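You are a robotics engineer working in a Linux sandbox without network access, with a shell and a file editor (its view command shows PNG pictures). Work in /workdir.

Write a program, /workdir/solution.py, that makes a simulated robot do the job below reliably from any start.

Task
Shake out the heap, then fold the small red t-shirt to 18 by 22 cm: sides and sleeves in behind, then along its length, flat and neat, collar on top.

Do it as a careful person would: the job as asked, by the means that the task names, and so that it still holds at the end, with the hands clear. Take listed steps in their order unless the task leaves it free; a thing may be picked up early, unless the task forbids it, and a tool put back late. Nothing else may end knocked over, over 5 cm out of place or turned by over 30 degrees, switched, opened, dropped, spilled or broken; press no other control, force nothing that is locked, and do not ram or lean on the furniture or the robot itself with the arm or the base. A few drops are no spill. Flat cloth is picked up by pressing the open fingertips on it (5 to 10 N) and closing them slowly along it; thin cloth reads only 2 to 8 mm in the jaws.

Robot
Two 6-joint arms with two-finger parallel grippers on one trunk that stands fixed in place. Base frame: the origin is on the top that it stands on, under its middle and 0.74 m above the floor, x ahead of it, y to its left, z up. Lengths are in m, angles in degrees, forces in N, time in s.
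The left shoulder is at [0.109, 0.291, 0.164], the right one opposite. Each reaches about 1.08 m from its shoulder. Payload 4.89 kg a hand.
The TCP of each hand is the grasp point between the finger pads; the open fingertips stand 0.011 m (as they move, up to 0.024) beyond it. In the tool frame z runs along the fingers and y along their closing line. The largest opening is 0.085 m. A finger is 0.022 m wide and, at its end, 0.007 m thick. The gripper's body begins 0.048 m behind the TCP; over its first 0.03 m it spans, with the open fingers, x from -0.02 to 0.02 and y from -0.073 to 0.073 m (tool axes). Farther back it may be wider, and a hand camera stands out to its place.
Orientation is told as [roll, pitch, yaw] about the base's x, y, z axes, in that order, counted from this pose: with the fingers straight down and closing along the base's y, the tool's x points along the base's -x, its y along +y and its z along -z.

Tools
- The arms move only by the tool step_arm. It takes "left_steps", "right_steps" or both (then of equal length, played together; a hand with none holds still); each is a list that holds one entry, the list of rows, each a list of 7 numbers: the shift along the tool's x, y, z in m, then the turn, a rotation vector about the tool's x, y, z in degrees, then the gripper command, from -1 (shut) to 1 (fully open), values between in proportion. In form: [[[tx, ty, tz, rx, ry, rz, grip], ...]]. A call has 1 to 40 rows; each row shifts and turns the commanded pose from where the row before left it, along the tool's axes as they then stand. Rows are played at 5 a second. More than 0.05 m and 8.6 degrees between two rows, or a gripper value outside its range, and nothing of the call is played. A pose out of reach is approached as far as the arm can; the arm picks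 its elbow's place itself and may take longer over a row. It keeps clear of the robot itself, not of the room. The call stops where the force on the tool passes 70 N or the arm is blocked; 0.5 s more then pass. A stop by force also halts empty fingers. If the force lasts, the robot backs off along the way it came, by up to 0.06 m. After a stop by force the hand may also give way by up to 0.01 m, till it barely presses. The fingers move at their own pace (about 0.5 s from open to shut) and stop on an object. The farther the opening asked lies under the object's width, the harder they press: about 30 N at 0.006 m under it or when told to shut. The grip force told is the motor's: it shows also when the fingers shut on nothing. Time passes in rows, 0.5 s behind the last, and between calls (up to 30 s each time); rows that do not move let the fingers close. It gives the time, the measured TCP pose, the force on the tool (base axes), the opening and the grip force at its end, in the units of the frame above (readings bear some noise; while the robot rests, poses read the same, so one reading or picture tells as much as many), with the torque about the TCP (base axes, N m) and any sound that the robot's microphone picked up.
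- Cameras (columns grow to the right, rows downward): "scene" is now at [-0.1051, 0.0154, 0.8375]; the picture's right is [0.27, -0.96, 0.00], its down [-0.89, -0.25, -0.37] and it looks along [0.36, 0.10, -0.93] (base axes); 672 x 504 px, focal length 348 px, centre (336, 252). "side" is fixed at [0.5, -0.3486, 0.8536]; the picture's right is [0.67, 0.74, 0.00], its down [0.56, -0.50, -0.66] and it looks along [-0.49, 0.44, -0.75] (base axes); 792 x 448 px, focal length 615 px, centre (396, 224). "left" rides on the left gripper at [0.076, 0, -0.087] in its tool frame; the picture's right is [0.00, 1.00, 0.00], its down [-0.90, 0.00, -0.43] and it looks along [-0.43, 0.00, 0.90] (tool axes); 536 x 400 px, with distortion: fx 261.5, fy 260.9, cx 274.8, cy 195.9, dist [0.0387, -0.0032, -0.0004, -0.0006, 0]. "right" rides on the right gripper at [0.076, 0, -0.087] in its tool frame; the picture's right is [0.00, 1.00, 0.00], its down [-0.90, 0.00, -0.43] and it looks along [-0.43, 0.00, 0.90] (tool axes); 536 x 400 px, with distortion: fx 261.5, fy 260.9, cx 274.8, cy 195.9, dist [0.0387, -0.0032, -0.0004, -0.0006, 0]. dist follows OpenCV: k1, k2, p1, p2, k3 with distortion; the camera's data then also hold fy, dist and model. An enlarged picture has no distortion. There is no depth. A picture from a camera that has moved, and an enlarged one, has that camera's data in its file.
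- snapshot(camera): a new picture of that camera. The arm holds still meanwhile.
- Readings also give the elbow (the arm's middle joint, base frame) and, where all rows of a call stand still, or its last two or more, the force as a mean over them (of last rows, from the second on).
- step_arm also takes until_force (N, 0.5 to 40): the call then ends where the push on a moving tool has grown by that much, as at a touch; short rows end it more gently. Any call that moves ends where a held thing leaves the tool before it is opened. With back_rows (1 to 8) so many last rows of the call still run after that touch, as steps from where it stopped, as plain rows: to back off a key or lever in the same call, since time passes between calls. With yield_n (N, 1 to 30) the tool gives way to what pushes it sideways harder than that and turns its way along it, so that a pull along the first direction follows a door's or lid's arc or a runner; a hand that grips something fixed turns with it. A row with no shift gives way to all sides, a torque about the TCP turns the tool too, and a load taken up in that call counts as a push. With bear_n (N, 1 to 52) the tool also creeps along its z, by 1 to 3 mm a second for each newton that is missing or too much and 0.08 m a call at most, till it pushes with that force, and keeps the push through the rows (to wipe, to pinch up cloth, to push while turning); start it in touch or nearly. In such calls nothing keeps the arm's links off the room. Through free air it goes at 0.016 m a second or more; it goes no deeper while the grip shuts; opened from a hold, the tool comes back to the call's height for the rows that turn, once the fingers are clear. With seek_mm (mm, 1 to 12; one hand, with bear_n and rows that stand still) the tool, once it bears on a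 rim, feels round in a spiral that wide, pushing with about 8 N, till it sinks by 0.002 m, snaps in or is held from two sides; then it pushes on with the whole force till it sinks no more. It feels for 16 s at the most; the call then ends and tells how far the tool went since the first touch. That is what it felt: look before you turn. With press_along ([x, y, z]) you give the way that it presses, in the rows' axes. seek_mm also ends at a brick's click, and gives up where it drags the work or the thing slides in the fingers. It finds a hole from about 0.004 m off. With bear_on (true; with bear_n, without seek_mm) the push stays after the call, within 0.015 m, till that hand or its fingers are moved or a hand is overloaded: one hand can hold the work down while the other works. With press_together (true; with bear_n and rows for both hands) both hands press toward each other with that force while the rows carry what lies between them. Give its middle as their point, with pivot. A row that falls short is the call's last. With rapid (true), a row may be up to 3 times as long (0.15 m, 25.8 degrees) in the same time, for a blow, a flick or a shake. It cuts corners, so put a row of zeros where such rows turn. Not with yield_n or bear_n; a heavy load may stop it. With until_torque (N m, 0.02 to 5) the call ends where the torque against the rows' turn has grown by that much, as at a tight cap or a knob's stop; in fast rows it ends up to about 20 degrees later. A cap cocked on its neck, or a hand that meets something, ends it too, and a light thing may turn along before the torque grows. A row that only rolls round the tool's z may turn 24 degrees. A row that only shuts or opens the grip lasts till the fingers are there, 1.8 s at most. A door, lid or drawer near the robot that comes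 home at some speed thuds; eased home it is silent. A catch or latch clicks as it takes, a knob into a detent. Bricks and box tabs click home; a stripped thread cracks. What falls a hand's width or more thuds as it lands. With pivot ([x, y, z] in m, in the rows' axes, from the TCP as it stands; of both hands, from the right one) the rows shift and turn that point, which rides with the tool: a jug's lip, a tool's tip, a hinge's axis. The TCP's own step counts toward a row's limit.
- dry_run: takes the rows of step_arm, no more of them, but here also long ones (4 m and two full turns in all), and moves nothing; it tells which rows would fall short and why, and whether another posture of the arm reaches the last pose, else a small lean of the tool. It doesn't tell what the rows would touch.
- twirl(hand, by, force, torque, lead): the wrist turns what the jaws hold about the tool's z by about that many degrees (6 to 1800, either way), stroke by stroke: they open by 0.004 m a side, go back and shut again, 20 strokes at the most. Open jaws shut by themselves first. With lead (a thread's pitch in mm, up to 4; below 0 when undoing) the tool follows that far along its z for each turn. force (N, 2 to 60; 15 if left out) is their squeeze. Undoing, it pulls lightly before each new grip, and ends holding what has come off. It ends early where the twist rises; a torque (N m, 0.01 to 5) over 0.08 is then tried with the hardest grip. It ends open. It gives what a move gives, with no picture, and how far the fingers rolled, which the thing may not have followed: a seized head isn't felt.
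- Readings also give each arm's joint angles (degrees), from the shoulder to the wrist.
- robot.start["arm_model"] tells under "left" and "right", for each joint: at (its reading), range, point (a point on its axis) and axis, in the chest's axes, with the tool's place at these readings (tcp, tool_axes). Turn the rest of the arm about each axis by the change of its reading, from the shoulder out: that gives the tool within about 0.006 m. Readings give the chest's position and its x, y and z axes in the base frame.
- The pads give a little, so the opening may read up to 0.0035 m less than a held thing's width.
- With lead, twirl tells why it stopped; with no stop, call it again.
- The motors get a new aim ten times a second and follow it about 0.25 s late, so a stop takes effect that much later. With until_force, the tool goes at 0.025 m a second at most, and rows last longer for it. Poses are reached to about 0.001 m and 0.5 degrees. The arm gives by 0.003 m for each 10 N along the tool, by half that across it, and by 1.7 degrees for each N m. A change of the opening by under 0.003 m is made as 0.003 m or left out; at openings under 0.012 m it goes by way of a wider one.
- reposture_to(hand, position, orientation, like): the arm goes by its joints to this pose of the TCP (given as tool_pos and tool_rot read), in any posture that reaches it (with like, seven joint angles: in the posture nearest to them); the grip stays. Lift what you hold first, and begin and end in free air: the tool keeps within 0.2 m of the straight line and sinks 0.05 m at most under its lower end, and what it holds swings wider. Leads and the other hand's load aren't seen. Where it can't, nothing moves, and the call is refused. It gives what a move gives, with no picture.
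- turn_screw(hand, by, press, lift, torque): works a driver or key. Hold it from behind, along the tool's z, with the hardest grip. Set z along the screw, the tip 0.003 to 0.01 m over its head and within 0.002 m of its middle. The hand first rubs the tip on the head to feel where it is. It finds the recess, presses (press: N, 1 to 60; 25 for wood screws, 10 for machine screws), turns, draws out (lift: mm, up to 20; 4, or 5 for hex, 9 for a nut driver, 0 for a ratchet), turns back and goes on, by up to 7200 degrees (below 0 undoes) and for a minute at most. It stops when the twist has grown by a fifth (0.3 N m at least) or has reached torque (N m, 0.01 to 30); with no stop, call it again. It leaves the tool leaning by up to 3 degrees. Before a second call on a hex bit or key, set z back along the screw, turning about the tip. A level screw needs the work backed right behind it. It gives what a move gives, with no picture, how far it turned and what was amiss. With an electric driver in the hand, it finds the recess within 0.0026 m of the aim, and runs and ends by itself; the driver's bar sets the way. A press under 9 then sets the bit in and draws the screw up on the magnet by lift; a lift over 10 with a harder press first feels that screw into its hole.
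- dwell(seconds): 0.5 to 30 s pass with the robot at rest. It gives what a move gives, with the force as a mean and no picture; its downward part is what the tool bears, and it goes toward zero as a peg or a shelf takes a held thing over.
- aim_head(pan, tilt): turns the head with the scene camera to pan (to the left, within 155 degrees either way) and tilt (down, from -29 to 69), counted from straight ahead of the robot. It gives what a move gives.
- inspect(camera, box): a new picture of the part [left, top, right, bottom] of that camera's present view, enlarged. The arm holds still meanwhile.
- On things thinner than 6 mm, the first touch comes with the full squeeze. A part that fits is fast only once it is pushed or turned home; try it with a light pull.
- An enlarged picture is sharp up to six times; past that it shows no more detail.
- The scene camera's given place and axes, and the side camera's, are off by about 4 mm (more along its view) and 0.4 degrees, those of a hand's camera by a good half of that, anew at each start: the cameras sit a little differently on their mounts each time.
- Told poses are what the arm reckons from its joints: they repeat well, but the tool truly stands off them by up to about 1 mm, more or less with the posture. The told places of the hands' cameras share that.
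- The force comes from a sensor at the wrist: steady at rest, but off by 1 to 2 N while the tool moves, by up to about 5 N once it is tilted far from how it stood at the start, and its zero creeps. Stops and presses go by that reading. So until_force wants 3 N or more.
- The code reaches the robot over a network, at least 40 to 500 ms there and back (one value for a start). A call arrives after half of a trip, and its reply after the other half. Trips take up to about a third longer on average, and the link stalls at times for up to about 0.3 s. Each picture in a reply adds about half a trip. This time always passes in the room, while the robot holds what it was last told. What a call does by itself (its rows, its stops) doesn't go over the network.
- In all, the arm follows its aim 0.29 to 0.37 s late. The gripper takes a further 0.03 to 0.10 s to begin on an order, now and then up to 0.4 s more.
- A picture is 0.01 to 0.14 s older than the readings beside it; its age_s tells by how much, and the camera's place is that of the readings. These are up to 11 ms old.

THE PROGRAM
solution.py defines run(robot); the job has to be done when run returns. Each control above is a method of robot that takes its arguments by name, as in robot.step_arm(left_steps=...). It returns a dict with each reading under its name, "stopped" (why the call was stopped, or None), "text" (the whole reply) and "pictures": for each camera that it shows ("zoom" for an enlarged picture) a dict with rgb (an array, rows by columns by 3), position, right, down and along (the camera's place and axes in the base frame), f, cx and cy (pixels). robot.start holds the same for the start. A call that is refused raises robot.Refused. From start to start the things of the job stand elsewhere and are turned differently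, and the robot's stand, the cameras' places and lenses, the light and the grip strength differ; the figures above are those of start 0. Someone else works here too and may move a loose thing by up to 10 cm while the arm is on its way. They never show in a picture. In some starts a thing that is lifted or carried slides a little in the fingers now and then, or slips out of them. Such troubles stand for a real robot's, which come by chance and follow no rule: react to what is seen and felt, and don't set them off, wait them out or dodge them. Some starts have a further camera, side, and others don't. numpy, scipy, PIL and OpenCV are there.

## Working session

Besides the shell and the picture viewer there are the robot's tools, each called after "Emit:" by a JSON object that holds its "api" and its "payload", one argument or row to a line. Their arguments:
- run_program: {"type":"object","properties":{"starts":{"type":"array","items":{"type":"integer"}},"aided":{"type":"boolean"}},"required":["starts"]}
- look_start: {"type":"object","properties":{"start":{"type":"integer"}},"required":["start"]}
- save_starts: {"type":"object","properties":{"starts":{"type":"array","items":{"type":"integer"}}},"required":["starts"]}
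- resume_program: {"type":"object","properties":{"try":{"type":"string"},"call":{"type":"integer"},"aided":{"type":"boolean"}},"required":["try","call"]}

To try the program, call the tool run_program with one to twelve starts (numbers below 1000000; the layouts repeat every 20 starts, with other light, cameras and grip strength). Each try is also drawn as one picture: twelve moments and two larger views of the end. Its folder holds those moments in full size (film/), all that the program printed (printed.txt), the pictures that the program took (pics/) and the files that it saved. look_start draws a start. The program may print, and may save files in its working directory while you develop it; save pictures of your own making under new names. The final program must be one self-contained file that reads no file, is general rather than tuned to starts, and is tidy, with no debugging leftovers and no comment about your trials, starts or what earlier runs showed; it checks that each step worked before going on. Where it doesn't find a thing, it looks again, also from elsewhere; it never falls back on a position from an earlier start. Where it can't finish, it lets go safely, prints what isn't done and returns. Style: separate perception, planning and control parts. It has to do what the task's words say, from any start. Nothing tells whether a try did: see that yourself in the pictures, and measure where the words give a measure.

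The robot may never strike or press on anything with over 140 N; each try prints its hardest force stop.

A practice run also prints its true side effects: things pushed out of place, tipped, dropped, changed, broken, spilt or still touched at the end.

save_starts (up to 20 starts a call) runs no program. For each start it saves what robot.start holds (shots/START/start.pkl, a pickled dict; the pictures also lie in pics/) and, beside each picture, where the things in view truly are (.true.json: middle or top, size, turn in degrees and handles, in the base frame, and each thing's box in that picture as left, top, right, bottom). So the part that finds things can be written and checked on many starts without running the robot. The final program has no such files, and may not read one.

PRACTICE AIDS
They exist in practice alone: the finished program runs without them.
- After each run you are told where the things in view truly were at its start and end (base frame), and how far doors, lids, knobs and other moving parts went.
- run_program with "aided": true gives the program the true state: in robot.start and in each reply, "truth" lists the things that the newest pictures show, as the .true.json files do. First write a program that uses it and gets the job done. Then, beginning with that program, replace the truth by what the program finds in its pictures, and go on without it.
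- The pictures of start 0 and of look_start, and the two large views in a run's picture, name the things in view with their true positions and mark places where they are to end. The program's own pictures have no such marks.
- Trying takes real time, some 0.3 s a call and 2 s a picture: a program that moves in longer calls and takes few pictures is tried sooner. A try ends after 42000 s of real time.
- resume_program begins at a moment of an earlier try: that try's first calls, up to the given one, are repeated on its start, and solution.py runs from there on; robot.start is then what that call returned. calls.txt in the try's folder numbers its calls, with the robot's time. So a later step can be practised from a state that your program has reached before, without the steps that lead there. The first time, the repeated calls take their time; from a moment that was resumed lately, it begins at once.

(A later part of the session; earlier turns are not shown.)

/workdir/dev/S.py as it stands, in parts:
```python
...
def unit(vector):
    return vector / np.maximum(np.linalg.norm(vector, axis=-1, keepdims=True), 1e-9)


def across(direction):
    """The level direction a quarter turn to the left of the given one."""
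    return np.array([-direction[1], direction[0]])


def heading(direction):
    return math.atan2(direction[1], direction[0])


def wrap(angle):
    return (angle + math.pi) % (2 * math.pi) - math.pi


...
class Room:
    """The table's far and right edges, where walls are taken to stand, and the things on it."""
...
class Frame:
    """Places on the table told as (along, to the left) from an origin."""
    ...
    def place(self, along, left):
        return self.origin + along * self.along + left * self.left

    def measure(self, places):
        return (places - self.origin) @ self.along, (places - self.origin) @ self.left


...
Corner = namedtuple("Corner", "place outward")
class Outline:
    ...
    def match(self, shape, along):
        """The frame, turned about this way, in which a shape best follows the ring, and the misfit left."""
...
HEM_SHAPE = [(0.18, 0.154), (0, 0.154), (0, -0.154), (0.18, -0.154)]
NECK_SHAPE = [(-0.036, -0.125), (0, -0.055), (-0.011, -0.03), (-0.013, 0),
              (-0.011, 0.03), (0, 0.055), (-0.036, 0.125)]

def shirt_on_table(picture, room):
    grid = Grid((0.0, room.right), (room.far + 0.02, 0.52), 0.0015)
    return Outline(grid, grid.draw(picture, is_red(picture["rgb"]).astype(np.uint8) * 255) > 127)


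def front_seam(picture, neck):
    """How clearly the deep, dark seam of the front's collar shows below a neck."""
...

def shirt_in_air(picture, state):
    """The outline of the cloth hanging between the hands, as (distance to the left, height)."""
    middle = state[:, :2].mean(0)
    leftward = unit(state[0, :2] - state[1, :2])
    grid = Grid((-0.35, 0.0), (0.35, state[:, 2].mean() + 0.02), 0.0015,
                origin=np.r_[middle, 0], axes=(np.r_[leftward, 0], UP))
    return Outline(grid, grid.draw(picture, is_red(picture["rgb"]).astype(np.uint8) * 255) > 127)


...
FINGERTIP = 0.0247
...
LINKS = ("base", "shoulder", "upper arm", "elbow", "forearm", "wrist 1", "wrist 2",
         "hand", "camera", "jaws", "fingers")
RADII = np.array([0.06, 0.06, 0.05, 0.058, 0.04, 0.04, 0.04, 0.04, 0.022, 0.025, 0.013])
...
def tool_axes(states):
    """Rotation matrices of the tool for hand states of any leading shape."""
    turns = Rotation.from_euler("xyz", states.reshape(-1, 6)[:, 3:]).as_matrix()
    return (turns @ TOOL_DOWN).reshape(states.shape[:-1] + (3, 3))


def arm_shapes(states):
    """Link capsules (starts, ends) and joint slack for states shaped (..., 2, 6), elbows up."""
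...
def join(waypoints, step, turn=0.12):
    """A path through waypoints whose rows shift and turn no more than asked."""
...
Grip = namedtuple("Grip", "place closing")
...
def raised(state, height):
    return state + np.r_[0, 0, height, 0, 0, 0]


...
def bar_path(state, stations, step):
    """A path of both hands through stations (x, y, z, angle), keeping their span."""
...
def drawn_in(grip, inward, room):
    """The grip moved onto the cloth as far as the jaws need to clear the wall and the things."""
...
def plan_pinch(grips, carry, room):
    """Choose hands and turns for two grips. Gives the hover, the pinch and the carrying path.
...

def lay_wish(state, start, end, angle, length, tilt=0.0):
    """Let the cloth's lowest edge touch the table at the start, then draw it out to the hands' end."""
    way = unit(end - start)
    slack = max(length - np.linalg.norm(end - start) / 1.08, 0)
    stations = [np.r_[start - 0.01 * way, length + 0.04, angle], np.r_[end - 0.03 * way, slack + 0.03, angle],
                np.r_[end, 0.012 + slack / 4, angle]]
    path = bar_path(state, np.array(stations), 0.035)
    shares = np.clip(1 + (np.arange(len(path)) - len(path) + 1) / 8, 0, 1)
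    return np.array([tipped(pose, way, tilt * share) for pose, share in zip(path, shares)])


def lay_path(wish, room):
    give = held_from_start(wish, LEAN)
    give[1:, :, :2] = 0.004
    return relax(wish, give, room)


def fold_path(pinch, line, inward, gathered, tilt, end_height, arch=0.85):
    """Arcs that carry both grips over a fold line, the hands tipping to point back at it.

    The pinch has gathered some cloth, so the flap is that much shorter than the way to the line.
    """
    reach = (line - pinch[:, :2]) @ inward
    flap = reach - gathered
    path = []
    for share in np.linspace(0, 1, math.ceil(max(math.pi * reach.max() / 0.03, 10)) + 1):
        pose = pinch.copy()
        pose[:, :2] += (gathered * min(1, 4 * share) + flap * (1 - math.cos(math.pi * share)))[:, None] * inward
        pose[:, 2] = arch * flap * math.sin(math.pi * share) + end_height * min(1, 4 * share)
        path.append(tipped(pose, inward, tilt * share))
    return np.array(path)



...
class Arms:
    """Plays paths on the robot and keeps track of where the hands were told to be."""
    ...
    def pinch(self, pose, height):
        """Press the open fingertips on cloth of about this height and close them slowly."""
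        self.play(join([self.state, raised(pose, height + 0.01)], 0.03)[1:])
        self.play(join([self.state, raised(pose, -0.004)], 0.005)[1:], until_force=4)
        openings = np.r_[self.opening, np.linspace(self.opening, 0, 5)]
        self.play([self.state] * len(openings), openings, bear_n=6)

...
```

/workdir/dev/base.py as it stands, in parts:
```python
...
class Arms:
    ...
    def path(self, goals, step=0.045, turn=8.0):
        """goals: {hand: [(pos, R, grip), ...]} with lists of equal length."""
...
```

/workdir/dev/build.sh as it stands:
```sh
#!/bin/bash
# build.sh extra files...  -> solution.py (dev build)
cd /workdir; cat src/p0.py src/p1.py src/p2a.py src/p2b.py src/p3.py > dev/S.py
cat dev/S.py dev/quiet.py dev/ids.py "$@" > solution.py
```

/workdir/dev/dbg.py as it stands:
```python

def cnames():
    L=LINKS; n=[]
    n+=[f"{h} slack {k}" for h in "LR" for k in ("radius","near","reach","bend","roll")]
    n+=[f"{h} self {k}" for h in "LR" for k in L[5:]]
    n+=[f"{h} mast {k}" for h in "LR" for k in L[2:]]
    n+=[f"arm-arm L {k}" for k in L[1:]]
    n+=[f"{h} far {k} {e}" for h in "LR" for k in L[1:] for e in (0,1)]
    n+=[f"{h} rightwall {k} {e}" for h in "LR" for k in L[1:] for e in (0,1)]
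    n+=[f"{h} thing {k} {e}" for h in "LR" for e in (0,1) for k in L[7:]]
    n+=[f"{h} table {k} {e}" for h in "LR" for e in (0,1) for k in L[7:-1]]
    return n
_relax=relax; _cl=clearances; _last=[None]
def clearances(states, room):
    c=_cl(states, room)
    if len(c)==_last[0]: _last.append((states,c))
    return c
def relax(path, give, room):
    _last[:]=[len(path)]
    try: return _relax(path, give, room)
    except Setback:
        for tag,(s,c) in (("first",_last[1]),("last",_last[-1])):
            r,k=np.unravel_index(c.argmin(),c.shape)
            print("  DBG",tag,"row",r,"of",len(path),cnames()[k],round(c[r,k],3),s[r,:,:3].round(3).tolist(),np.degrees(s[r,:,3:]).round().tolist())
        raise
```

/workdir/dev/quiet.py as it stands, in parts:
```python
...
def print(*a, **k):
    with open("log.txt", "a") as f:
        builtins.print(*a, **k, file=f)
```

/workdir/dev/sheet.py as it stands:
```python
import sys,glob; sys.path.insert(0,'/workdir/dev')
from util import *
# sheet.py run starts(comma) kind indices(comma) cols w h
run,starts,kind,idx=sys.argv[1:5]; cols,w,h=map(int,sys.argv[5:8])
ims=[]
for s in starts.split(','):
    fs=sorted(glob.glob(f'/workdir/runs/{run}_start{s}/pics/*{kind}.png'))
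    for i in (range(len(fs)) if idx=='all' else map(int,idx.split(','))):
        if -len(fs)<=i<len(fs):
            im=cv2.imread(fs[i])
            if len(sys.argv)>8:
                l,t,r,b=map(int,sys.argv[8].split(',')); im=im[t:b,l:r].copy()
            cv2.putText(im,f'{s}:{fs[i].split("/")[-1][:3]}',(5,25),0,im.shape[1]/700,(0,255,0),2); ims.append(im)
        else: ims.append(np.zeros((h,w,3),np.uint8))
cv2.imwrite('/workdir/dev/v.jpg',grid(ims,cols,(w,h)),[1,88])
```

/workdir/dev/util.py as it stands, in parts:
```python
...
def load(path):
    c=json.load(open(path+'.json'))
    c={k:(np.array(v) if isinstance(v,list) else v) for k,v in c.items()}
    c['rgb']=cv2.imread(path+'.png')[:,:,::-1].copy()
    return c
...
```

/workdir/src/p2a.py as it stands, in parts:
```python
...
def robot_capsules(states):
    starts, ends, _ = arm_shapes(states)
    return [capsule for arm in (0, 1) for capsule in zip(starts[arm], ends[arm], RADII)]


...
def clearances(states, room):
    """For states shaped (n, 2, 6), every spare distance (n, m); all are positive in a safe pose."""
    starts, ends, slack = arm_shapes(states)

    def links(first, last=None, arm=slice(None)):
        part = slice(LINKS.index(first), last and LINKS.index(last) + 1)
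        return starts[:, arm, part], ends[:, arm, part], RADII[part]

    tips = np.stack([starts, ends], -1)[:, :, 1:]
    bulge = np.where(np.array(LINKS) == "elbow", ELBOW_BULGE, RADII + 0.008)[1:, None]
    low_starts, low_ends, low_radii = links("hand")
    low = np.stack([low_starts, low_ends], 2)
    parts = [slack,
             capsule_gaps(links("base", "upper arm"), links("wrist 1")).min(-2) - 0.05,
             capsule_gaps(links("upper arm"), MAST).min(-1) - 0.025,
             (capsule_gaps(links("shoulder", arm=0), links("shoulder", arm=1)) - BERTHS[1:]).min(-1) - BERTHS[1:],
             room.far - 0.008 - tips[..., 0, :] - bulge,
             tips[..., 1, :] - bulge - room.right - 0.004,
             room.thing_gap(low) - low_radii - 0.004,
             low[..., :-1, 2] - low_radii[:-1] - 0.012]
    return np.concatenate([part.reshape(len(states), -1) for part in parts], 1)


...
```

```bash
cd /workdir; python3 dev/tops.py 009 0,2,4,7,1,3,5,6,9,11,8,10 2 4 0.00125 "(0.17,0.64,-0.26,0.34)"; cp dev/v.jpg dev/v1.jpg; python3 dev/sheet.py 009 0,2,4,1,3,5 zoom 1 3 600 450;  cp dev/v.jpg dev/v2.jpg
```

```text
(no output)
```

View /workdir/dev/v1.jpg

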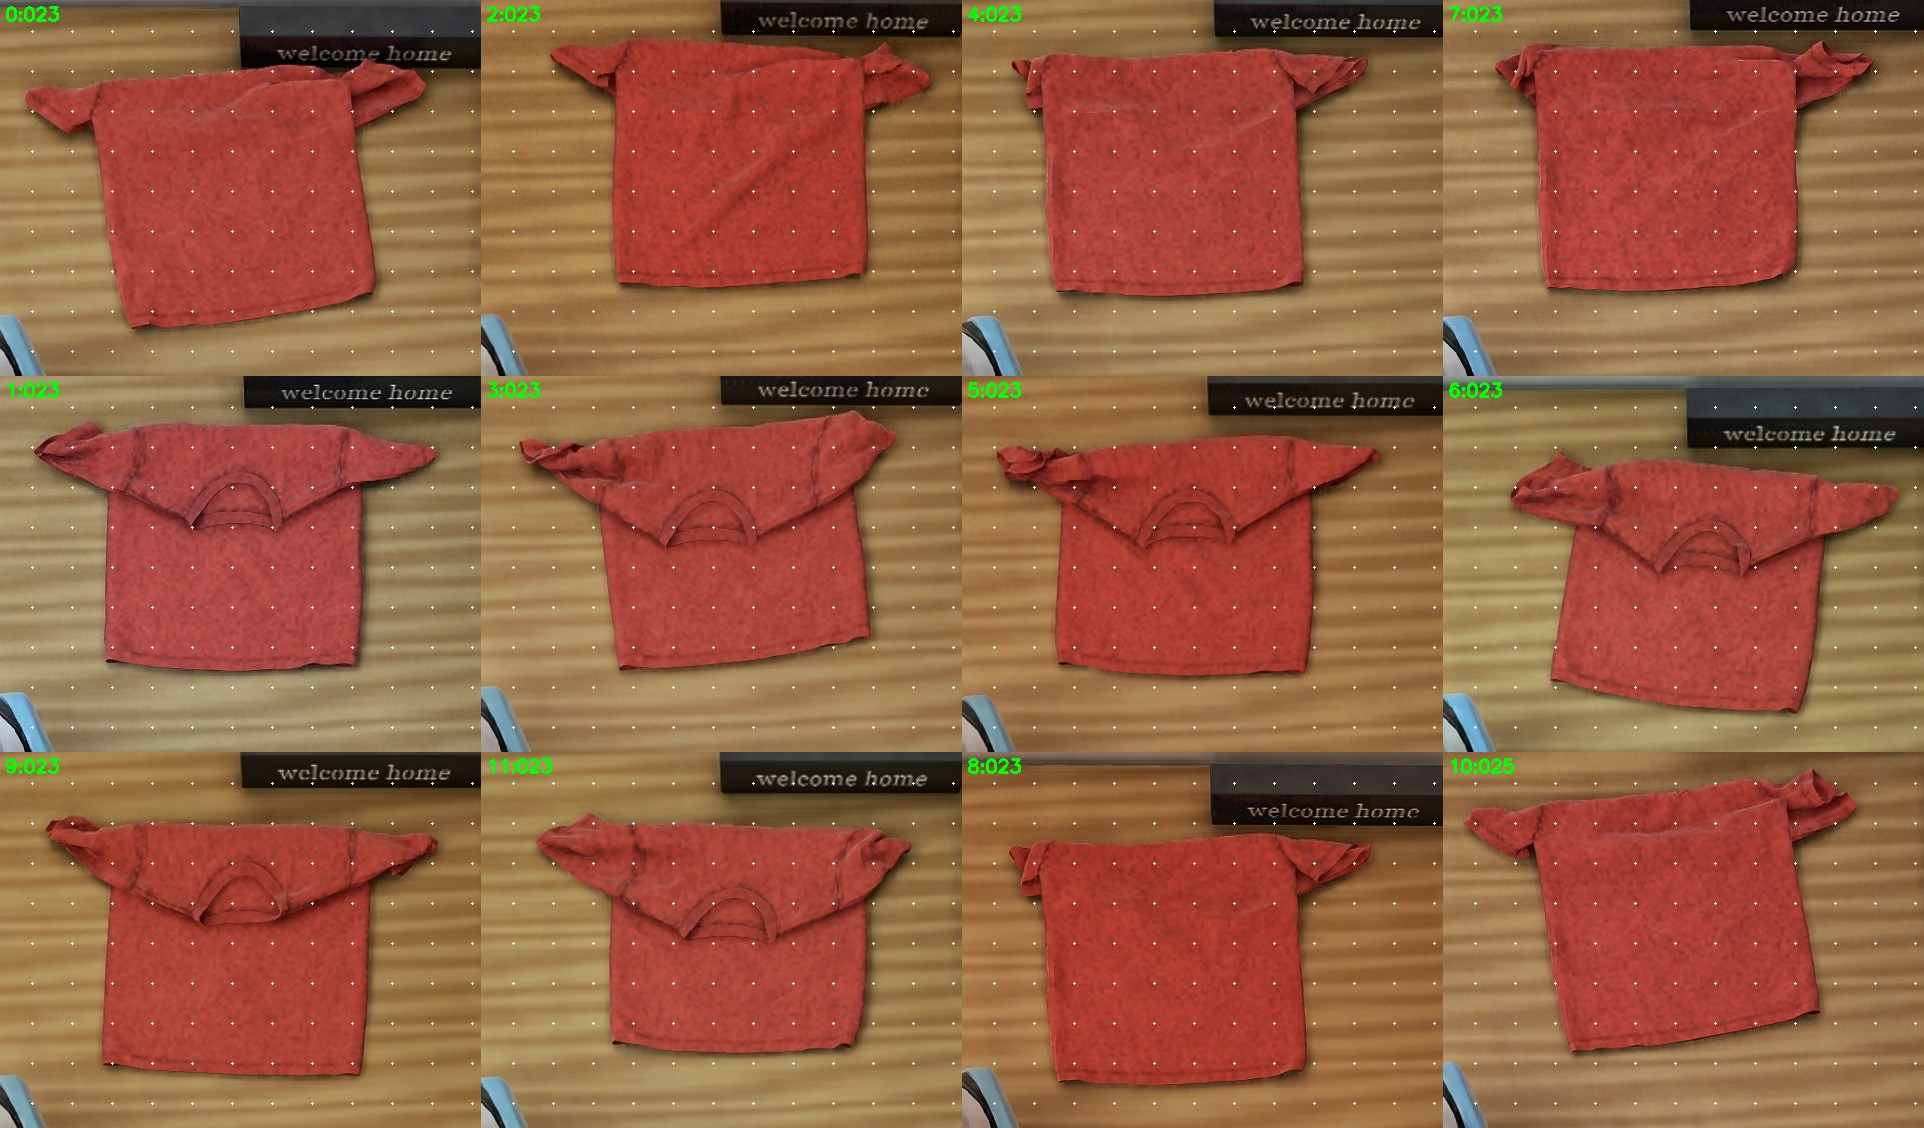

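View /workdir/dev/v2.jpg

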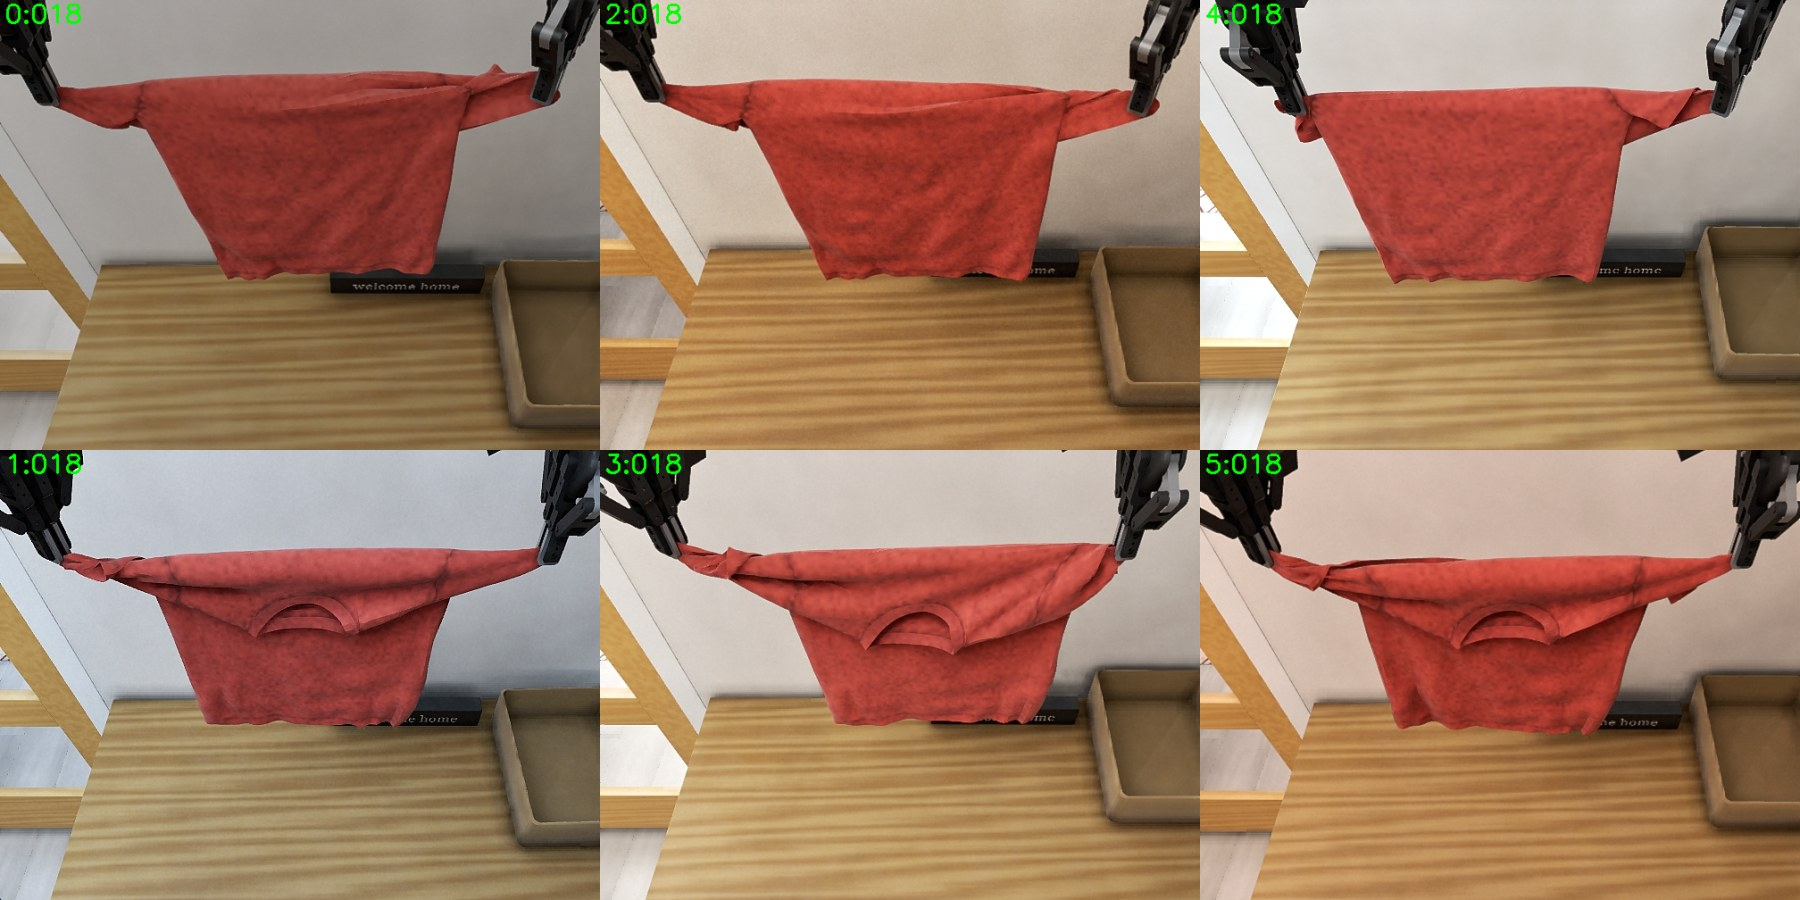

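```bash
cd /workdir; grep -n -B14 -A6 "leant" runs/009_start2/log.txt | cut -c1-260 | grep -v TRUTH | tail -24; cat dev/t_lay.py | head -40; cat dev/quiet.py; head -c 300 dev/ids.py
```

```text
188-      l [0.4541, 0.2221, 0.0394] [0.0, 0.0, -38.2] F [0.5, 0.2, -0.1] w 0.03 0.0
189-      r [0.5146, 0.0475, 0.0397] [0.1, 0.0, -38.1] F [0.0, 1.0, 1.3] w 0.0304 0.0
190-#68 step_arm 4 {'until_force': 4} real 45 clock 169.0 stopped in row 4 (left hand): the force on the tool changed by as much as was asked; the commanded pose now lies on the row's line, as far along as the tool got
191-      l [0.4552, 0.2223, 0.028] [-0.1, -0.1, -38.2] F [0.0, 0.4, 2.6] w 0.03 0.1
192-      r [0.5138, 0.0475, 0.0285] [0.1, -0.1, -38.1] F [0.9, 0.9, 1.8] w 0.0304 0.0
193-#69 step_arm 6 {'bear_n': 6} real 85 clock 171.8 
194-      l [0.4548, 0.2221, 0.0283] [-0.3, -0.2, -38.3] F [0.2, -0.6, 5.6] w 0.0032 34.6
195-      r [0.5143, 0.0482, 0.0282] [0.1, -0.1, -38.1] F [1.6, 0.5, 5.0] w 0.004 38.8
196-fold line [0.5346 0.0276] [-0.617 -0.787] end [[0.3245, 0.0568, 0.014], [0.5087, 0.0407, 0.014]] [[49.0, -0.0, -38.0], [49.0, -0.0, -38.0]]
197-#70 snapshot  {'camera': 'scene'} real 4 clock None 
199-#71 step_arm 12 {} real 79 clock 175.6 stopped in row 12 (right hand): the arm was blocked (forearm on something outside); the commanded pose is now the measured one
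200-      l [0.329, 0.0629, 0.0858] [41.4, -0.1, -38.1] F [-1.1, -0.4, 0.8] w 0.0032 34.2
201-      r [0.4976, 0.0359, 0.0417] [44.0, -0.2, -38.2] F [1.0, 0.2, -0.1] w 0.0036 37.8
202:      TEXT ['the right forearm leant on something, up to 34 N', 'hardest press of base, trunk or arm so far: 33 N', 'stops so far: 1']
203-SETBACK stopped in row 12 (right hand): the arm was blocked (forearm on something outside); the commanded pose is now the measured one
204-#72 snapshot  {'camera': 'scene'} real 7 clock None 
import sys,time; sys.path.insert(0,'/workdir/dev')
src=open('/workdir/dev/S.py').read()
exec(src)
if len(sys.argv)>1: exec(open('/workdir/dev/dbg.py').read())
class R:
    def __init__(s,far): s.far=far; s.right=-0.532
    def thing_gap(s,p):
        a=np.hypot(np.maximum(s.far-0.10-p[...,0],0),np.maximum(p[...,1]-0.05,0)); b=np.hypot(np.maximum(s.far-0.30-p[...,0],0),np.maximum(p[...,1]+0.27,0))
        return np.maximum(np.minimum(a,b),p[...,2]-0.1)
for far,x in ((0.632,0.307),(0.632,0.33),(0.682,0.357)):
  for ang in (1,-1):
    for yend in (0.24,0.21):
      out=[]
      for lat in (0.09,0.105,0.125):
        for tilt in (0,30):
          best=None
          for yl,yr in itertools.product((90,-90),repeat=2):
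            st=np.array([[0.4,0.05+lat,0.52,0,0,math.radians(yl)],[0.4,0.05-lat,0.52,0,0,math.radians(yr)]])
            w=lay_wish(st,np.array([x,yend-0.43]),np.array([x,yend]),ang*math.pi/2,0.395,math.radians(tilt))
            try:
                p=lay_path(w,R(far)); b=np.degrees(np.abs(p-w)[:,:,3:]).max(); best=b if best is None else min(best,b)
            except Setback: pass
          out.append('--' if best is None else '%2.0f'%best)
      print(far,x,ang,yend,out)

import builtins
def print(*a, **k):
    with open("log.txt", "a") as f:
        builtins.print(*a, **k, file=f)

IDS = {(0.539, 0.4574, 0.3305): 0, (0.5064, 0.3688, 0.3645): 1, (0.5185, 0.3588, 0.3179): 2, (0.5197, 0.3051, 0.3383): 3, (0.4682, 0.3083, 0.3246): 4, (0.4673, 0.3103, 0.3704): 5, (0.4527, 0.3315, 0.3112): 6, (0.4733, 0.4235, 0.3513): 7, (0.5337, 0.4353, 0.3402): 8, (0.4661, 0.3892, 0.2649): 9, (0.
```

```bash
cd /workdir; cat > /tmp/t.py <<'E'
exec(open('/workdir/dev/S.py').read())
st=np.array([[0.329,0.0629,0.0858,*np.radians([41.4,-.1,-38.1])],[0.4976,0.0359,0.0417,*np.radians([44,-.2,-38.2])]])
st[:,:3]+=FINGERTIP*tool_axes(st)[:,:,2]
a,b,s=arm_shapes(st)
for n,p,q,r in zip(LINKS,a[1],b[1],RADII): print(n,p.round(3),q.round(3),r)
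E
python3 /tmp/t.py; grep room runs/009_start2/log.txt; ls runs/009_start2/pics | tail -3; python3 -c "
import json;print(json.dumps(json.load(open('shots/2/pics/000_scene.true.json'))['things'])[:1500])"
```

```text
base [ 0.06  -0.42   0.004] [ 0.06  -0.42   0.184] 0.06
shoulder [ 0.042 -0.386  0.164] [-0.013 -0.28   0.164] 0.06
upper arm [-0.004 -0.298  0.164] [ 0.205 -0.189  0.518] 0.05
elbow [ 0.266 -0.305  0.518] [ 0.201 -0.181  0.518] 0.058
forearm [ 0.266 -0.305  0.518] [ 0.385 -0.243  0.15 ] 0.04
wrist 1 [ 0.394 -0.261  0.15 ] [ 0.33  -0.137  0.15 ] 0.04
wrist 2 [ 0.32  -0.134  0.143] [ 0.4   -0.092  0.222] 0.04
hand [ 0.385 -0.107  0.23 ] [ 0.459 -0.013  0.106] 0.04
camera [ 0.427 -0.005  0.121] [0.397 0.031 0.11 ] 0.022
jaws [ 0.454 -0.019  0.057] [0.489 0.026 0.113] 0.025
fingers [0.472 0.003 0.085] [0.502 0.041 0.035] 0.013
room 0.6720000000000008 -0.5239999999999998
086_scene.png
088_scene.json
088_scene.png
[{"name": "small red t-shirt", "centre": [0.238, 0.07, 0.032], "corners": [[0.286, -0.047, 0.008], [0.336, 0.026, 0.002], [0.167, 0.17, 0.004], [0.137, 0.121, 0.004]], "top_z": 0.111, "own_corners": [[0.159, 0.066, 0.001], [0.231, 0.075, 0.001], [0.287, -0.028, 0.001], [0.183, 0.147, 0.001]], "lies_open": 0.2, "neck": [0.322, 0.048, 0.005], "box": [338, 276, 411, 330]}, {"name": "welcome sign", "centre": [0.617, -0.114, 0.025], "size": [0.3, 0.036, 0.05], "yaw": -90.0, "tilt": 0, "foot_top_z": [0.0, 0.05], "box": [419, 220, 504, 266]}]
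```

```bash
cd /workdir; python3 dev/sheet.py 009 2 scene -1 1 900 675
```

```text
(no output)
```

View /workdir/dev/v.jpg

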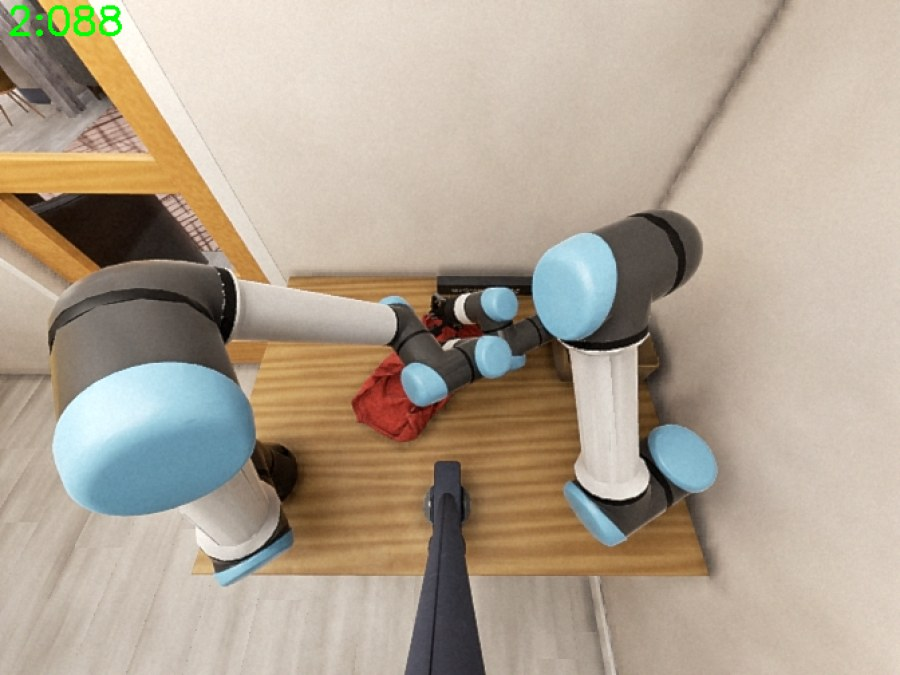

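```bash
cd /workdir; python3 - <<'E'
import re
s=open('src/p2a.py').read()
old=s[s.index('    low_starts, low_ends, low_radii = links("hand")'):s.index('    parts = [slack,')]
new='''    low_starts, low_ends, low_radii = links("wrist 1")
    low, low_radii = np.stack([low_starts, low_ends], 2), low_radii + np.where(low_radii < 0.04, 0, 0.025)
'''
s=s.replace(old,new)
s=s.replace('low_radii + np.where(low_radii < 0.04, 0, 0.025)','low_radii + [0.025, 0.025, 0, 0, 0, 0]')
open('src/p2a.py','w').write(s)
s=open('dev/dbg.py').read()
s=s.replace('for k in L[7:]]','for k in L[5:]]').replace('L[7:-1]','L[5:-1]')
open('dev/dbg.py','w').write(s)
E
dev/build.sh; cat > dev/t_lay.py <<'E'
import sys,time; sys.path.insert(0,'/workdir/dev')
exec(open('/workdir/dev/S.py').read())
import pickle
if len(sys.argv)>1: exec(open('/workdir/dev/dbg.py').read())
import glob,util
def room(i):
    c=util.load(sorted(glob.glob(f'/workdir/runs/009_start{i}/pics/*scene.png'))[1][:-4])
    class R: start=pickle.load(open(f'/workdir/shots/{i}/start.pkl','rb'))
    return Room(c,robot_capsules(Arms(R).state))
for i,xs in ((0,(0.31,0.33)),(2,(0.345,0.365))):
 R=room(i); print(R.far)
 for x in xs:
  for ang in (1,-1):
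    out=[]
    for y0,y1,tilt in ((0.24,-0.17,0),(0.28,-0.17,0),(0.31,-0.17,0),(0.34,-0.17,0),(0.24,-0.19,0),(0.24,-0.21,0),(0.24,-0.23,0),(0.24,-0.17,25),(0.24,-0.19,25)):
          best=None
          for yl,yr in itertools.product((90,-90),repeat=2):
            st=np.array([[0.4,0.05+.15,0.52,0,0,math.radians(yl)],[0.4,0.05-.15,0.52,0,0,math.radians(yr)]])
            w=lay_wish(st,np.array([x,y0]),np.array([x,y1]),ang*math.pi/2,0.41,math.radians(tilt))
            try:
                p=lay_path(w,R); b=(np.degrees(np.abs(p-w)[:,:,3:]).max(),1000*np.abs(p-w)[:,:,:2].max(),np.degrees(np.abs(p-w)[-1,:,3:]).max()); best=b if best is None else min(best,b)
            except Setback: pass
          out.append('   --   ' if best is None else '%2.0f/%2.0f/%2.0f'%best)
    print(x,'%2d'%ang,out)
E
time python3 dev/t_lay.py
```

```text
0.6320000000000008
0.31  1 ['15/ 0/ 5', '20/ 0/ 5', '24/ 0/ 5', '28/ 0/ 5', '15/ 0/ 9', '16/ 1/16', '24/ 2/24', '28/ 4/28', '39/ 3/39']
0.31 -1 ['21/ 0/13', '26/ 0/12', '18/ 1/12', '18/ 1/11', '25/ 4/20', '20/21/16', '24/28/21', '37/11/37', '   --   ']
0.33  1 ['16/ 0/ 6', '21/ 0/ 7', '25/ 0/ 7', '29/ 0/ 7', '16/ 0/10', '16/ 0/13', '16/ 2/15', '23/ 0/23', '27/ 6/27']
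0.33 -1 ['18/ 0/10', '24/ 0/ 9', '25/ 3/ 9', '26/ 1/ 8', '18/ 0/11', '24/14/10', '24/23/12', '37/18/37', '   --   ']
0.6720000000000008
0.345  1 ['17/ 0/ 7', '22/ 0/ 7', '26/ 0/ 7', '30/ 0/ 7', '17/ 0/11', '17/ 0/ 6', '19/ 3/19', '17/ 2/16', '20/11/20']
0.345 -1 ['13/ 0/12', '27/ 3/ 9', '18/ 1/ 9', '19/ 1/ 8', '13/ 0/11', '18/ 9/11', '24/20/19', '31/11/27', '   --   ']
0.365  1 ['18/ 0/ 8', '23/ 0/ 0', '27/ 0/ 9', '32/ 0/ 9', '18/ 0/12', '18/ 0/ 9', '18/12/18', '18/ 0/ 7', '18/ 6/18']
0.365 -1 ['19/ 0/ 7', '20/ 0/ 6', '21/ 1/ 5', '27/ 3/ 5', '19/ 0/ 8', '19/ 0/10', '23/12/18', '23/ 2/12', '26/ 3/26']
real	0m31.966s
user	0m32.106s
sys	0m0.056s
```

```bash
cd /workdir; python3 - <<'E'
s=open('src/p1.py').read()
a=s.index('NECK_SHAPE = '); b=s.index('def shirt_on_table')
s=s[:a]+'\n\n'+s[b:]
s=s.replace('def shirt_in_air(','''class Shirt:
    """A shirt that lies with its hem spread; body is its frame, from the hem's middle toward the neck."""

    def __init__(self, outline, along):
        self.outline = outline
        self.hem, misfit = outline.match(HEM_SHAPE, along)
        self.hem_is_spread = misfit < 0.012
        along, left = self.hem.measure(outline.ring)
        ends = [outline.ring[np.argmax(np.where(np.abs(side * left - 0.06) < 0.04, along, -1))] for side in (1, -1)]
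        self.neck = Frame(np.mean(ends, 0), across(unit(ends[1] - ends[0])))
        self.body = Frame(self.hem.origin, unit(self.neck.origin - self.hem.origin))
        self.length = np.linalg.norm(self.neck.origin - self.hem.origin)
        self.is_open = (self.hem_is_spread and self.length > 0.37 and self.neck.along @ self.body.along > 0.95
                        and 0.08 < np.linalg.norm(ends[1] - ends[0]) < 0.14)


def sleeve_end(outline, body, side):
    """The outer end of the sleeve on one side (1: left, -1: right) of a body frame."""
    along, left = body.measure(outline.ring)
    tip = outline.ring[np.argmax(np.where(along > 0.2, side * left + 0.3 * along, -1))]
    around = outline.inside[np.linalg.norm(outline.inside - tip, axis=1) < 0.035]
    return Corner(tip, unit(tip - around.mean(0)))


def shirt_in_air(''')
open('src/p1.py','w').write(s)
E
dev/build.sh; cat > dev/t_neck.py <<'E'
import sys,glob; sys.path.insert(0,'/workdir/dev')
exec(open('/workdir/dev/S.py').read())
import util
class R: right=-0.53; far=0.66
ims=[]
for run,idx in (('007',4),('009',5)):
  for d in sorted(glob.glob(f'/workdir/runs/{run}_start*')):
    fs=sorted(glob.glob(d+'/pics/*zoom.png'))
    if len(fs)<=idx: continue
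    c=util.load(fs[idx][:-4]); o=shirt_on_table(c,R)
    s=Shirt(o,np.array([0,1.]))
    print(d[-11:],s.hem_is_spread,s.is_open,'len %.3f'%s.length,'seam %.3f'%front_seam(c,s.neck),'skew %.1f %.1f'%(np.degrees(wrap(heading(s.neck.along)-heading(s.body.along))),np.degrees(wrap(heading(s.hem.along)-heading(s.body.along)))),[np.round(s.body.measure(sleeve_end(o,s.body,k).place),3).tolist() for k in (1,-1)],'area %.4f'%o.area)
E
python3 dev/t_neck.py
```

```text
/007_start0 True True len 0.440 seam 0.044 skew 1.1 -0.2 [[0.338, 0.179], [0.365, -0.197]] area 0.1407
/007_start1 True True len 0.382 seam 0.043 skew 1.9 -0.3 [[0.27, 0.222], [0.303, -0.22]] area 0.1210
007_start12 True True len 0.422 seam 0.043 skew 1.0 0.4 [[0.28, 0.207], [0.323, -0.202]] area 0.1382
007_start13 True True len 0.438 seam 0.045 skew 0.7 -0.6 [[0.334, 0.192], [0.36, -0.192]] area 0.1401
007_start14 True True len 0.393 seam 0.041 skew 4.8 0.1 [[0.282, 0.21], [0.303, -0.241]] area 0.1260
/007_start2 True True len 0.431 seam 0.045 skew 2.0 -1.4 [[0.346, 0.174], [0.325, -0.2]] area 0.1357
/007_start3 True True len 0.400 seam 0.038 skew 4.7 0.6 [[0.291, 0.192], [0.32, -0.224]] area 0.1259
/007_start4 True True len 0.421 seam 0.037 skew 1.9 2.0 [[0.288, 0.213], [0.352, -0.18]] area 0.1348
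/007_start7 True True len 0.434 seam 0.045 skew 3.6 0.6 [[0.31, 0.196], [0.373, -0.192]] area 0.1393
/007_start9 True True len 0.431 seam 0.010 skew -1.7 -1.6 [[0.356, 0.18], [0.308, -0.215]] area 0.1393
/009_start0 False False len 0.363 seam 0.033 skew 35.5 -0.0 [[0.284, 0.156], [0.272, -0.204]] area 0.1078
/009_start1 True False len 0.351 seam 0.043 skew 2.4 0.2 [[0.228, 0.222], [0.249, -0.216]] area 0.1103
009_start10 False False len 0.353 seam 0.021 skew -37.9 -0.0 [[0.274, 0.18], [0.297, -0.209]] area 0.1141
009_start11 True False len 0.354 seam 0.039 skew 4.8 1.5 [[0.207, 0.217], [0.252, -0.219]] area 0.1111
/009_start2 True False len 0.362 seam 0.010 skew -0.1 -1.9 [[0.24, 0.208], [0.238, -0.201]] area 0.1119
/009_start3 True False len 0.346 seam 0.040 skew 5.1 0.6 [[0.2, 0.213], [0.25, -0.203]] area 0.1079
/009_start4 True False len 0.353 seam 0.012 skew -4.3 -1.9 [[0.267, 0.202], [0.243, -0.202]] area 0.1084
/009_start5 True False len 0.367 seam 0.041 skew 3.5 -2.6 [[0.22, 0.178], [0.255, -0.216]] area 0.1086
/009_start6 False False len 0.339 seam 0.009 skew -9.1 3.7 [[0.202, 0.186], [0.324, -0.133]] area 0.1003
/009_start7 True False len 0.358 seam 0.013 skew -2.8 -2.7 [[0.27, 0.198], [0.215, -0.222]] area 0.1135
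/009_start8 False False len 0.332 seam 0.007 skew -11.4 5.0 [[0.202, 0.171], [0.313, -0.117]] area 0.1015
/009_start9 True False len 0.355 seam 0.041 skew 4.0 -2.0 [[0.262, 0.192], [0.223, -0.216]] area 0.1113
```

```bash
cd /workdir; grep -n "left the tool" runs/*/log.txt runs/*/printed.txt | cut -c1-250; grep -n SETBACK runs/00[6789]*/log.txt | cut -c1-220
```

```text
runs/007_start14/log.txt:147:#53 step_arm 16 {} real 24 clock 135.5 stopped in row 4 (right hand): the held thing left the tool; the commanded pose is now the measured one
runs/007_start14/log.txt:150:SETBACK stopped in row 4 (right hand): the held thing left the tool; the commanded pose is now the measured one
runs/009_start8/log.txt:163:#57 step_arm 10 {} real 46 clock 144.0 stopped in row 4 (right hand): the held thing left the tool; the commanded pose is now the measured one
runs/009_start8/log.txt:166:SETBACK stopped in row 4 (right hand): the held thing left the tool; the commanded pose is now the measured one
runs/007_start0/log.txt:161:SETBACK the hands cannot reach the places to pinch
runs/007_start1/log.txt:161:SETBACK the hands cannot reach the places to pinch
runs/007_start12/log.txt:161:SETBACK the hands cannot reach the places to pinch
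runs/007_start13/log.txt:130:SETBACK the hands cannot reach the places to pinch
runs/007_start13/log.txt:175:SETBACK a hand fell short of its path
runs/007_start14/log.txt:150:SETBACK stopped in row 4 (right hand): the held thing left the tool; the commanded pose is now the measured one
runs/007_start2/log.txt:161:SETBACK the hands cannot reach the places to pinch
runs/007_start3/log.txt:161:SETBACK the hands cannot reach the places to pinch
runs/007_start5/log.txt:88:SETBACK a hand fell short of its path
runs/007_start6/log.txt:55:SETBACK the hands cannot reach the places to pinch
runs/007_start7/log.txt:161:SETBACK the hands cannot reach the places to pinch
runs/007_start9/log.txt:161:SETBACK the hands cannot reach the places to pinch
runs/009_start0/log.txt:145:SETBACK the hands cannot reach the places to pinch
runs/009_start1/log.txt:217:SETBACK the hands cannot reach the places to pinch
runs/009_start10/log.txt:177:SETBACK a hand fell short of its path
runs/009_start11/log.txt:216:SETBACK the hands cannot reach the places to pinch
runs/009_start2/log.txt:203:SETBACK stopped in row 12 (right hand): the arm was blocked (forearm on something outside); the commanded pose is now the measured one
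runs/009_start3/log.txt:179:SETBACK the shirt's edge is not where it should be
runs/009_start5/log.txt:103:SETBACK the hands cannot reach the places to pinch
runs/009_start6/log.txt:216:SETBACK the hands cannot reach the places to pinch
runs/009_start8/log.txt:166:SETBACK stopped in row 4 (right hand): the held thing left the tool; the commanded pose is now the measured one
runs/009_start9/log.txt:103:SETBACK the hands cannot reach the places to pinch
```

```bash
cd /workdir; python3 - <<'E'
s=open('src/p2b.py').read()
a=s.index('def lay_wish('); b=s.index('def lay_path(')
s=s[:a]+'''def lay_wish(state, start, end, angle, length, late=0.0):
    """Let the cloth's lowest edge touch the table at the start, then draw it out to the hands' end."""
    way = unit(end - start)
    slack = max(length - np.linalg.norm(end - start) / 1.08, 0)
    stations = [np.r_[start - 0.01 * way, length + 0.04, angle],
                np.r_[end - (0.03 + late) * way, slack + 0.03 + late / 4, angle],
                np.r_[end, 0.012 + slack / 4, angle]]
    return bar_path(state, np.array(stations), 0.035)


'''+s[b:]
s=s.replace('def fold_path(','''def spread_path(pinch, body, along, reach):
    """Draw both sleeves' ends, just over the table, out to where they lie on a flat shirt."""
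    lifted = raised(pinch, 0.015)
    goal = lifted.copy()
    goal[:, :2] = [body.place(along, math.copysign(reach, left)) for left in body.measure(pinch[:, :2])[1]]
    return np.concatenate([pinch[None], join([lifted, goal], 0.006)])


def fold_path(''')
open('src/p2b.py','w').write(s)
E
cat > dev/t_feas.py <<'E'
import sys,time; sys.path.insert(0,'/workdir/dev')
exec(open('/workdir/dev/S.py').read())
import pickle,glob,util
from multiprocessing import Pool
DBG=len(sys.argv)>2
if DBG: exec(open('/workdir/dev/dbg.py').read())
def room(i):
    c=util.load(sorted(glob.glob(f'/workdir/runs/009_start{i}/pics/*scene.png'))[1][:-4])
    class R: start=pickle.load(open(f'/workdir/shots/{i}/start.pkl','rb'))
    return Room(c,robot_capsules(Arms(R).state))
RO={i:room(i) for i in (0,2)}
def one(a):
    i,x,y,th,kind=a; R=RO[i]
    body=Frame(np.array([x,y]),np.array([-math.sin(th),math.cos(th)]))
    body=Frame(body.origin-0.2*body.along+[0,0.2],body.along)
    if kind[0]=='P':
        grips=[Grip(body.place(0.28,s*0.195),heading(body.left if kind=='Pr' else body.along)) for s in (1,-1)]
        carry=lambda p: spread_path(p,body,0.325,0.235)
    elif kind[0]=='S':
        s=1 if kind=='Sn' else -1; out=s*body.left
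        grips=[drawn_in(Grip(body.place(a,s*l),heading(out)),-out,R) for a,l in ((0.32,0.222),(0.016,0.146))]
        carry=lambda p: fold_path(p,body.place(0,s*0.09),-out,0.017,0.7,0.014)
    else:
        grips=[Grip(body.place(0.41,s*0.072),heading(body.along)) for s in (1,-1)]
        carry=lambda p: fold_path(p,body.place(0.215,0),-body.along,0.02,math.radians(float(kind[1:])),0.022)
    try:
        h,p,path=plan_pinch(grips,carry,R); w=carry(p*[1,1,1,0,0,1])
        return '%2.0f/%2.0f'%(np.degrees(np.abs(p[:,3:5]).max()),np.degrees(np.abs(wrap(path-w))[:,:,3:].max()))
    except Setback: return ' --- '
if __name__=='__main__':
  if DBG: print(one(eval(sys.argv[2]))); sys.exit()
  with Pool(4) as P:
    for kind in sys.argv[1].split(','):
        for i,xs in ((0,(0.295,0.315,0.335,0.355)),(2,(0.335,0.355,0.375))):
            for x in xs:
                print(kind,i,x,' '.join(P.map(one,[(i,x,y,th,kind) for y in (-0.2,-0.17) for th in (-0.09,0,0.09)])))
E
dev/build.sh; nproc; export OMP_NUM_THREADS=1 OPENBLAS_NUM_THREADS=1; time python3 dev/t_feas.py Pr,Pt,Sn,Sf,L0,L40
```

```text
2multiprocessing.pool.RemoteTraceback: 
"""
Traceback (most recent call last):
  File "/workdir/dev/t_feas.py", line 28, in one
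    return '%2.0f/%2.0f'%(np.degrees(np.abs(p[:,3:5]).max()),np.degrees(np.abs(wrap(path-w))[:,:,3:].max()))
                                                                                    ~~~~^~
ValueError: operands could not be broadcast together with shapes (12,2,6) (13,2,6) 
"""

The above exception was the direct cause of the following exception:

Traceback (most recent call last):
  File "/workdir/dev/t_feas.py", line 36, in <module>
    print(kind,i,x,' '.join(P.map(one,[(i,x,y,th,kind) for y in (-0.2,-0.17) for th in (-0.09,0,0.09)])))
                            ~~~~~^^^^^^^^^^^^^^^^^^^^^^^^^^^^^^^^^^^^^^^^^^^^^^^^^^^^^^^^^^^^^^^^^^^^^^
ValueError: operands could not be broadcast together with shapes (12,2,6) (13,2,6) 

real	0m0.857s
user	0m1.228s
sys	0m0.082s
```

```bash
cd /workdir; python3 - <<'E'
s=open('dev/t_feas.py').read()
s=s.replace("; w=carry(p*[1,1,1,0,0,1])","; W=[w for w in WS if len(w)==len(path)]; w=min(W,key=lambda w:np.abs(w-path).sum())")
s=s.replace("    try:\n        h,p,path=plan_pinch(grips,carry,R)","    WS=[]\n    def c2(p): WS.append(carry(p)); return WS[-1]\n    try:\n        h,p,path=plan_pinch(grips,c2,R)").replace("Pool(4)","Pool(2)")
open('dev/t_feas.py','w').write(s)
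E
export OMP_NUM_THREADS=1 OPENBLAS_NUM_THREADS=1; time python3 dev/t_feas.py Pr,Pt,Sn,Sf,L0,L40
```

```text
multiprocessing.pool.RemoteTraceback: 
"""
Traceback (most recent call last):
  File "/workdir/dev/t_feas.py", line 29, in one
    h,p,path=plan_pinch(grips,c2,R); W=[w for w in WS if len(w)==len(path)]; w=min(W,key=lambda w:np.abs(w-path).sum())
                                                                               ~~~^^^^^^^^^^^^^^^^^^^^^^^^^^^^^^^^^^^^^
ValueError: min() iterable argument is empty
"""

The above exception was the direct cause of the following exception:

Traceback (most recent call last):
  File "/workdir/dev/t_feas.py", line 38, in <module>
    print(kind,i,x,' '.join(P.map(one,[(i,x,y,th,kind) for y in (-0.2,-0.17) for th in (-0.09,0,0.09)])))
                            ~~~~~^^^^^^^^^^^^^^^^^^^^^^^^^^^^^^^^^^^^^^^^^^^^^^^^^^^^^^^^^^^^^^^^^^^^^^
ValueError: min() iterable argument is empty

real	0m0.834s
user	0m1.258s
sys	0m0.053s
```

```bash
cd /workdir; sed -i 's/W=\[w for w in WS if len(w)==len(path)\]/W=[w[1:] for w in WS if len(w)==len(path)+1]/' dev/t_feas.py
export OMP_NUM_THREADS=1 OPENBLAS_NUM_THREADS=1; time python3 dev/t_feas.py Pr,Pt,Sn,Sf,L0,L40
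```

```text
Pr 0 0.295  0/ 0  4/ 2 17/15  0/ 8  0/ 0  0/ 0
Pr 0 0.315  9/ 9  0/ 0 15/18  0/ 9  0/ 0  0/ 0
Pr 0 0.335  ---   0/17 13/11  ---   0/13  0/ 7
Pr 0 0.355  ---   3/27  ---   ---   6/27  --- 
Pr 2 0.335  0/ 0  0/ 0 13/11  0/ 6  0/ 0  0/ 0
Pr 2 0.355  9/ 8  0/ 0  4/ 3  0/ 9  0/ 0  0/ 0
Pr 2 0.375  ---   2/14  0/ 7  ---   0/17  0/ 7
Pt 0 0.295 10/ 6 16/15 24/47  0/ 8  4/ 3 17/14
Pt 0 0.315  0/ 8  9/ 7 13/27  0/ 7  0/ 0  4/ 3
Pt 0 0.335  9/19  4/ 6  4/ 7  2/ 5  0/ 4  0/ 1
Pt 0 0.355 20/29 17/16 10/ 8 15/13  3/ 9  0/13
Pt 2 0.335  0/ 0  0/ 0  4/ 7  0/ 6  0/ 0  0/ 0
Pt 2 0.355  0/ 6  0/ 0  0/ 0  0/ 0  0/ 0  0/ 0
Pt 2 0.375  8/19  3/ 4  3/ 2  1/ 6  0/ 1  0/ 0
Sn 0 0.295 14/15 15/14 16/13  6/ 9  8/ 9  9/ 9
Sn 0 0.315 11/12 13/13 12/10  6/ 7  6/ 7  7/ 7
Sn 0 0.335 10/10  9/ 9  9/ 7  7/ 4  2/ 3  4/ 3
Sn 0 0.355  5/ 5  3/ 3  3/ 1  5/ 4  4/ 3  2/ 1
Sn 2 0.335 12/12 13/12 13/11  5/ 6  6/ 6  5/ 5
Sn 2 0.355 10/ 9 10/ 9  7/ 6  5/ 3  6/ 4  4/ 3
Sn 2 0.375  4/ 5  1/ 2  4/ 3  5/ 4  4/ 3  2/ 2
Sf 0 0.295  0/ 6  0/ 7  0/ 5  0/10  0/ 8  0/ 3
Sf 0 0.315  0/ 2  0/ 3  0/ 4  0/ 9  0/ 8  0/ 4
Sf 0 0.335  0/ 3  0/ 3  0/ 3  0/ 2  0/ 3  9/ 6
Sf 0 0.355  ---   ---   ---  25/19 21/16 30/21
Sf 2 0.335  0/ 2  0/ 3  0/ 4  0/ 8  0/ 3  0/ 4
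Sf 2 0.355  0/ 3  0/ 4  0/ 4  0/ 2  0/ 3  0/ 4
Sf 2 0.375  0/ 3  0/ 4 13/ 4  1/ 2  0/ 3 17/13
L0 0 0.295  0/11  5/11  8/12  3/21 11/10 16/14
L0 0 0.315  4/15  8/15  9/16  6/14  9/10  9/15
L0 0 0.335  6/19  7/13  9/15  3/12  9/17  7/15
L0 0 0.355  9/22  7/20  9/21  3/15  9/20  7/18
L0 2 0.335  6/19  7/13  9/15  3/12  9/17  7/15
L0 2 0.355  9/22  7/20  9/21  3/15  9/20  7/18
L0 2 0.375  9/15 10/20  6/21  1/21  8/16 10/23
L40 0 0.295  5/26  7/16  8/15  3/19 11/15 15/15
L40 0 0.315  4/16  9/18  8/15  7/14  9/12 11/14
L40 0 0.335  7/23  8/24 10/15  3/12  9/13  7/15
L40 0 0.355  9/26  9/19 11/25  4/27  9/16  9/25
L40 2 0.335  5/17  9/14 10/14  3/12  9/13  7/15
L40 2 0.355  9/26  9/19 11/25  4/27  9/16  9/25
L40 2 0.375  8/24  9/13  8/17  9/22  8/21 10/14
real	0m38.014s
user	1m13.203s
sys	0m0.106s
```

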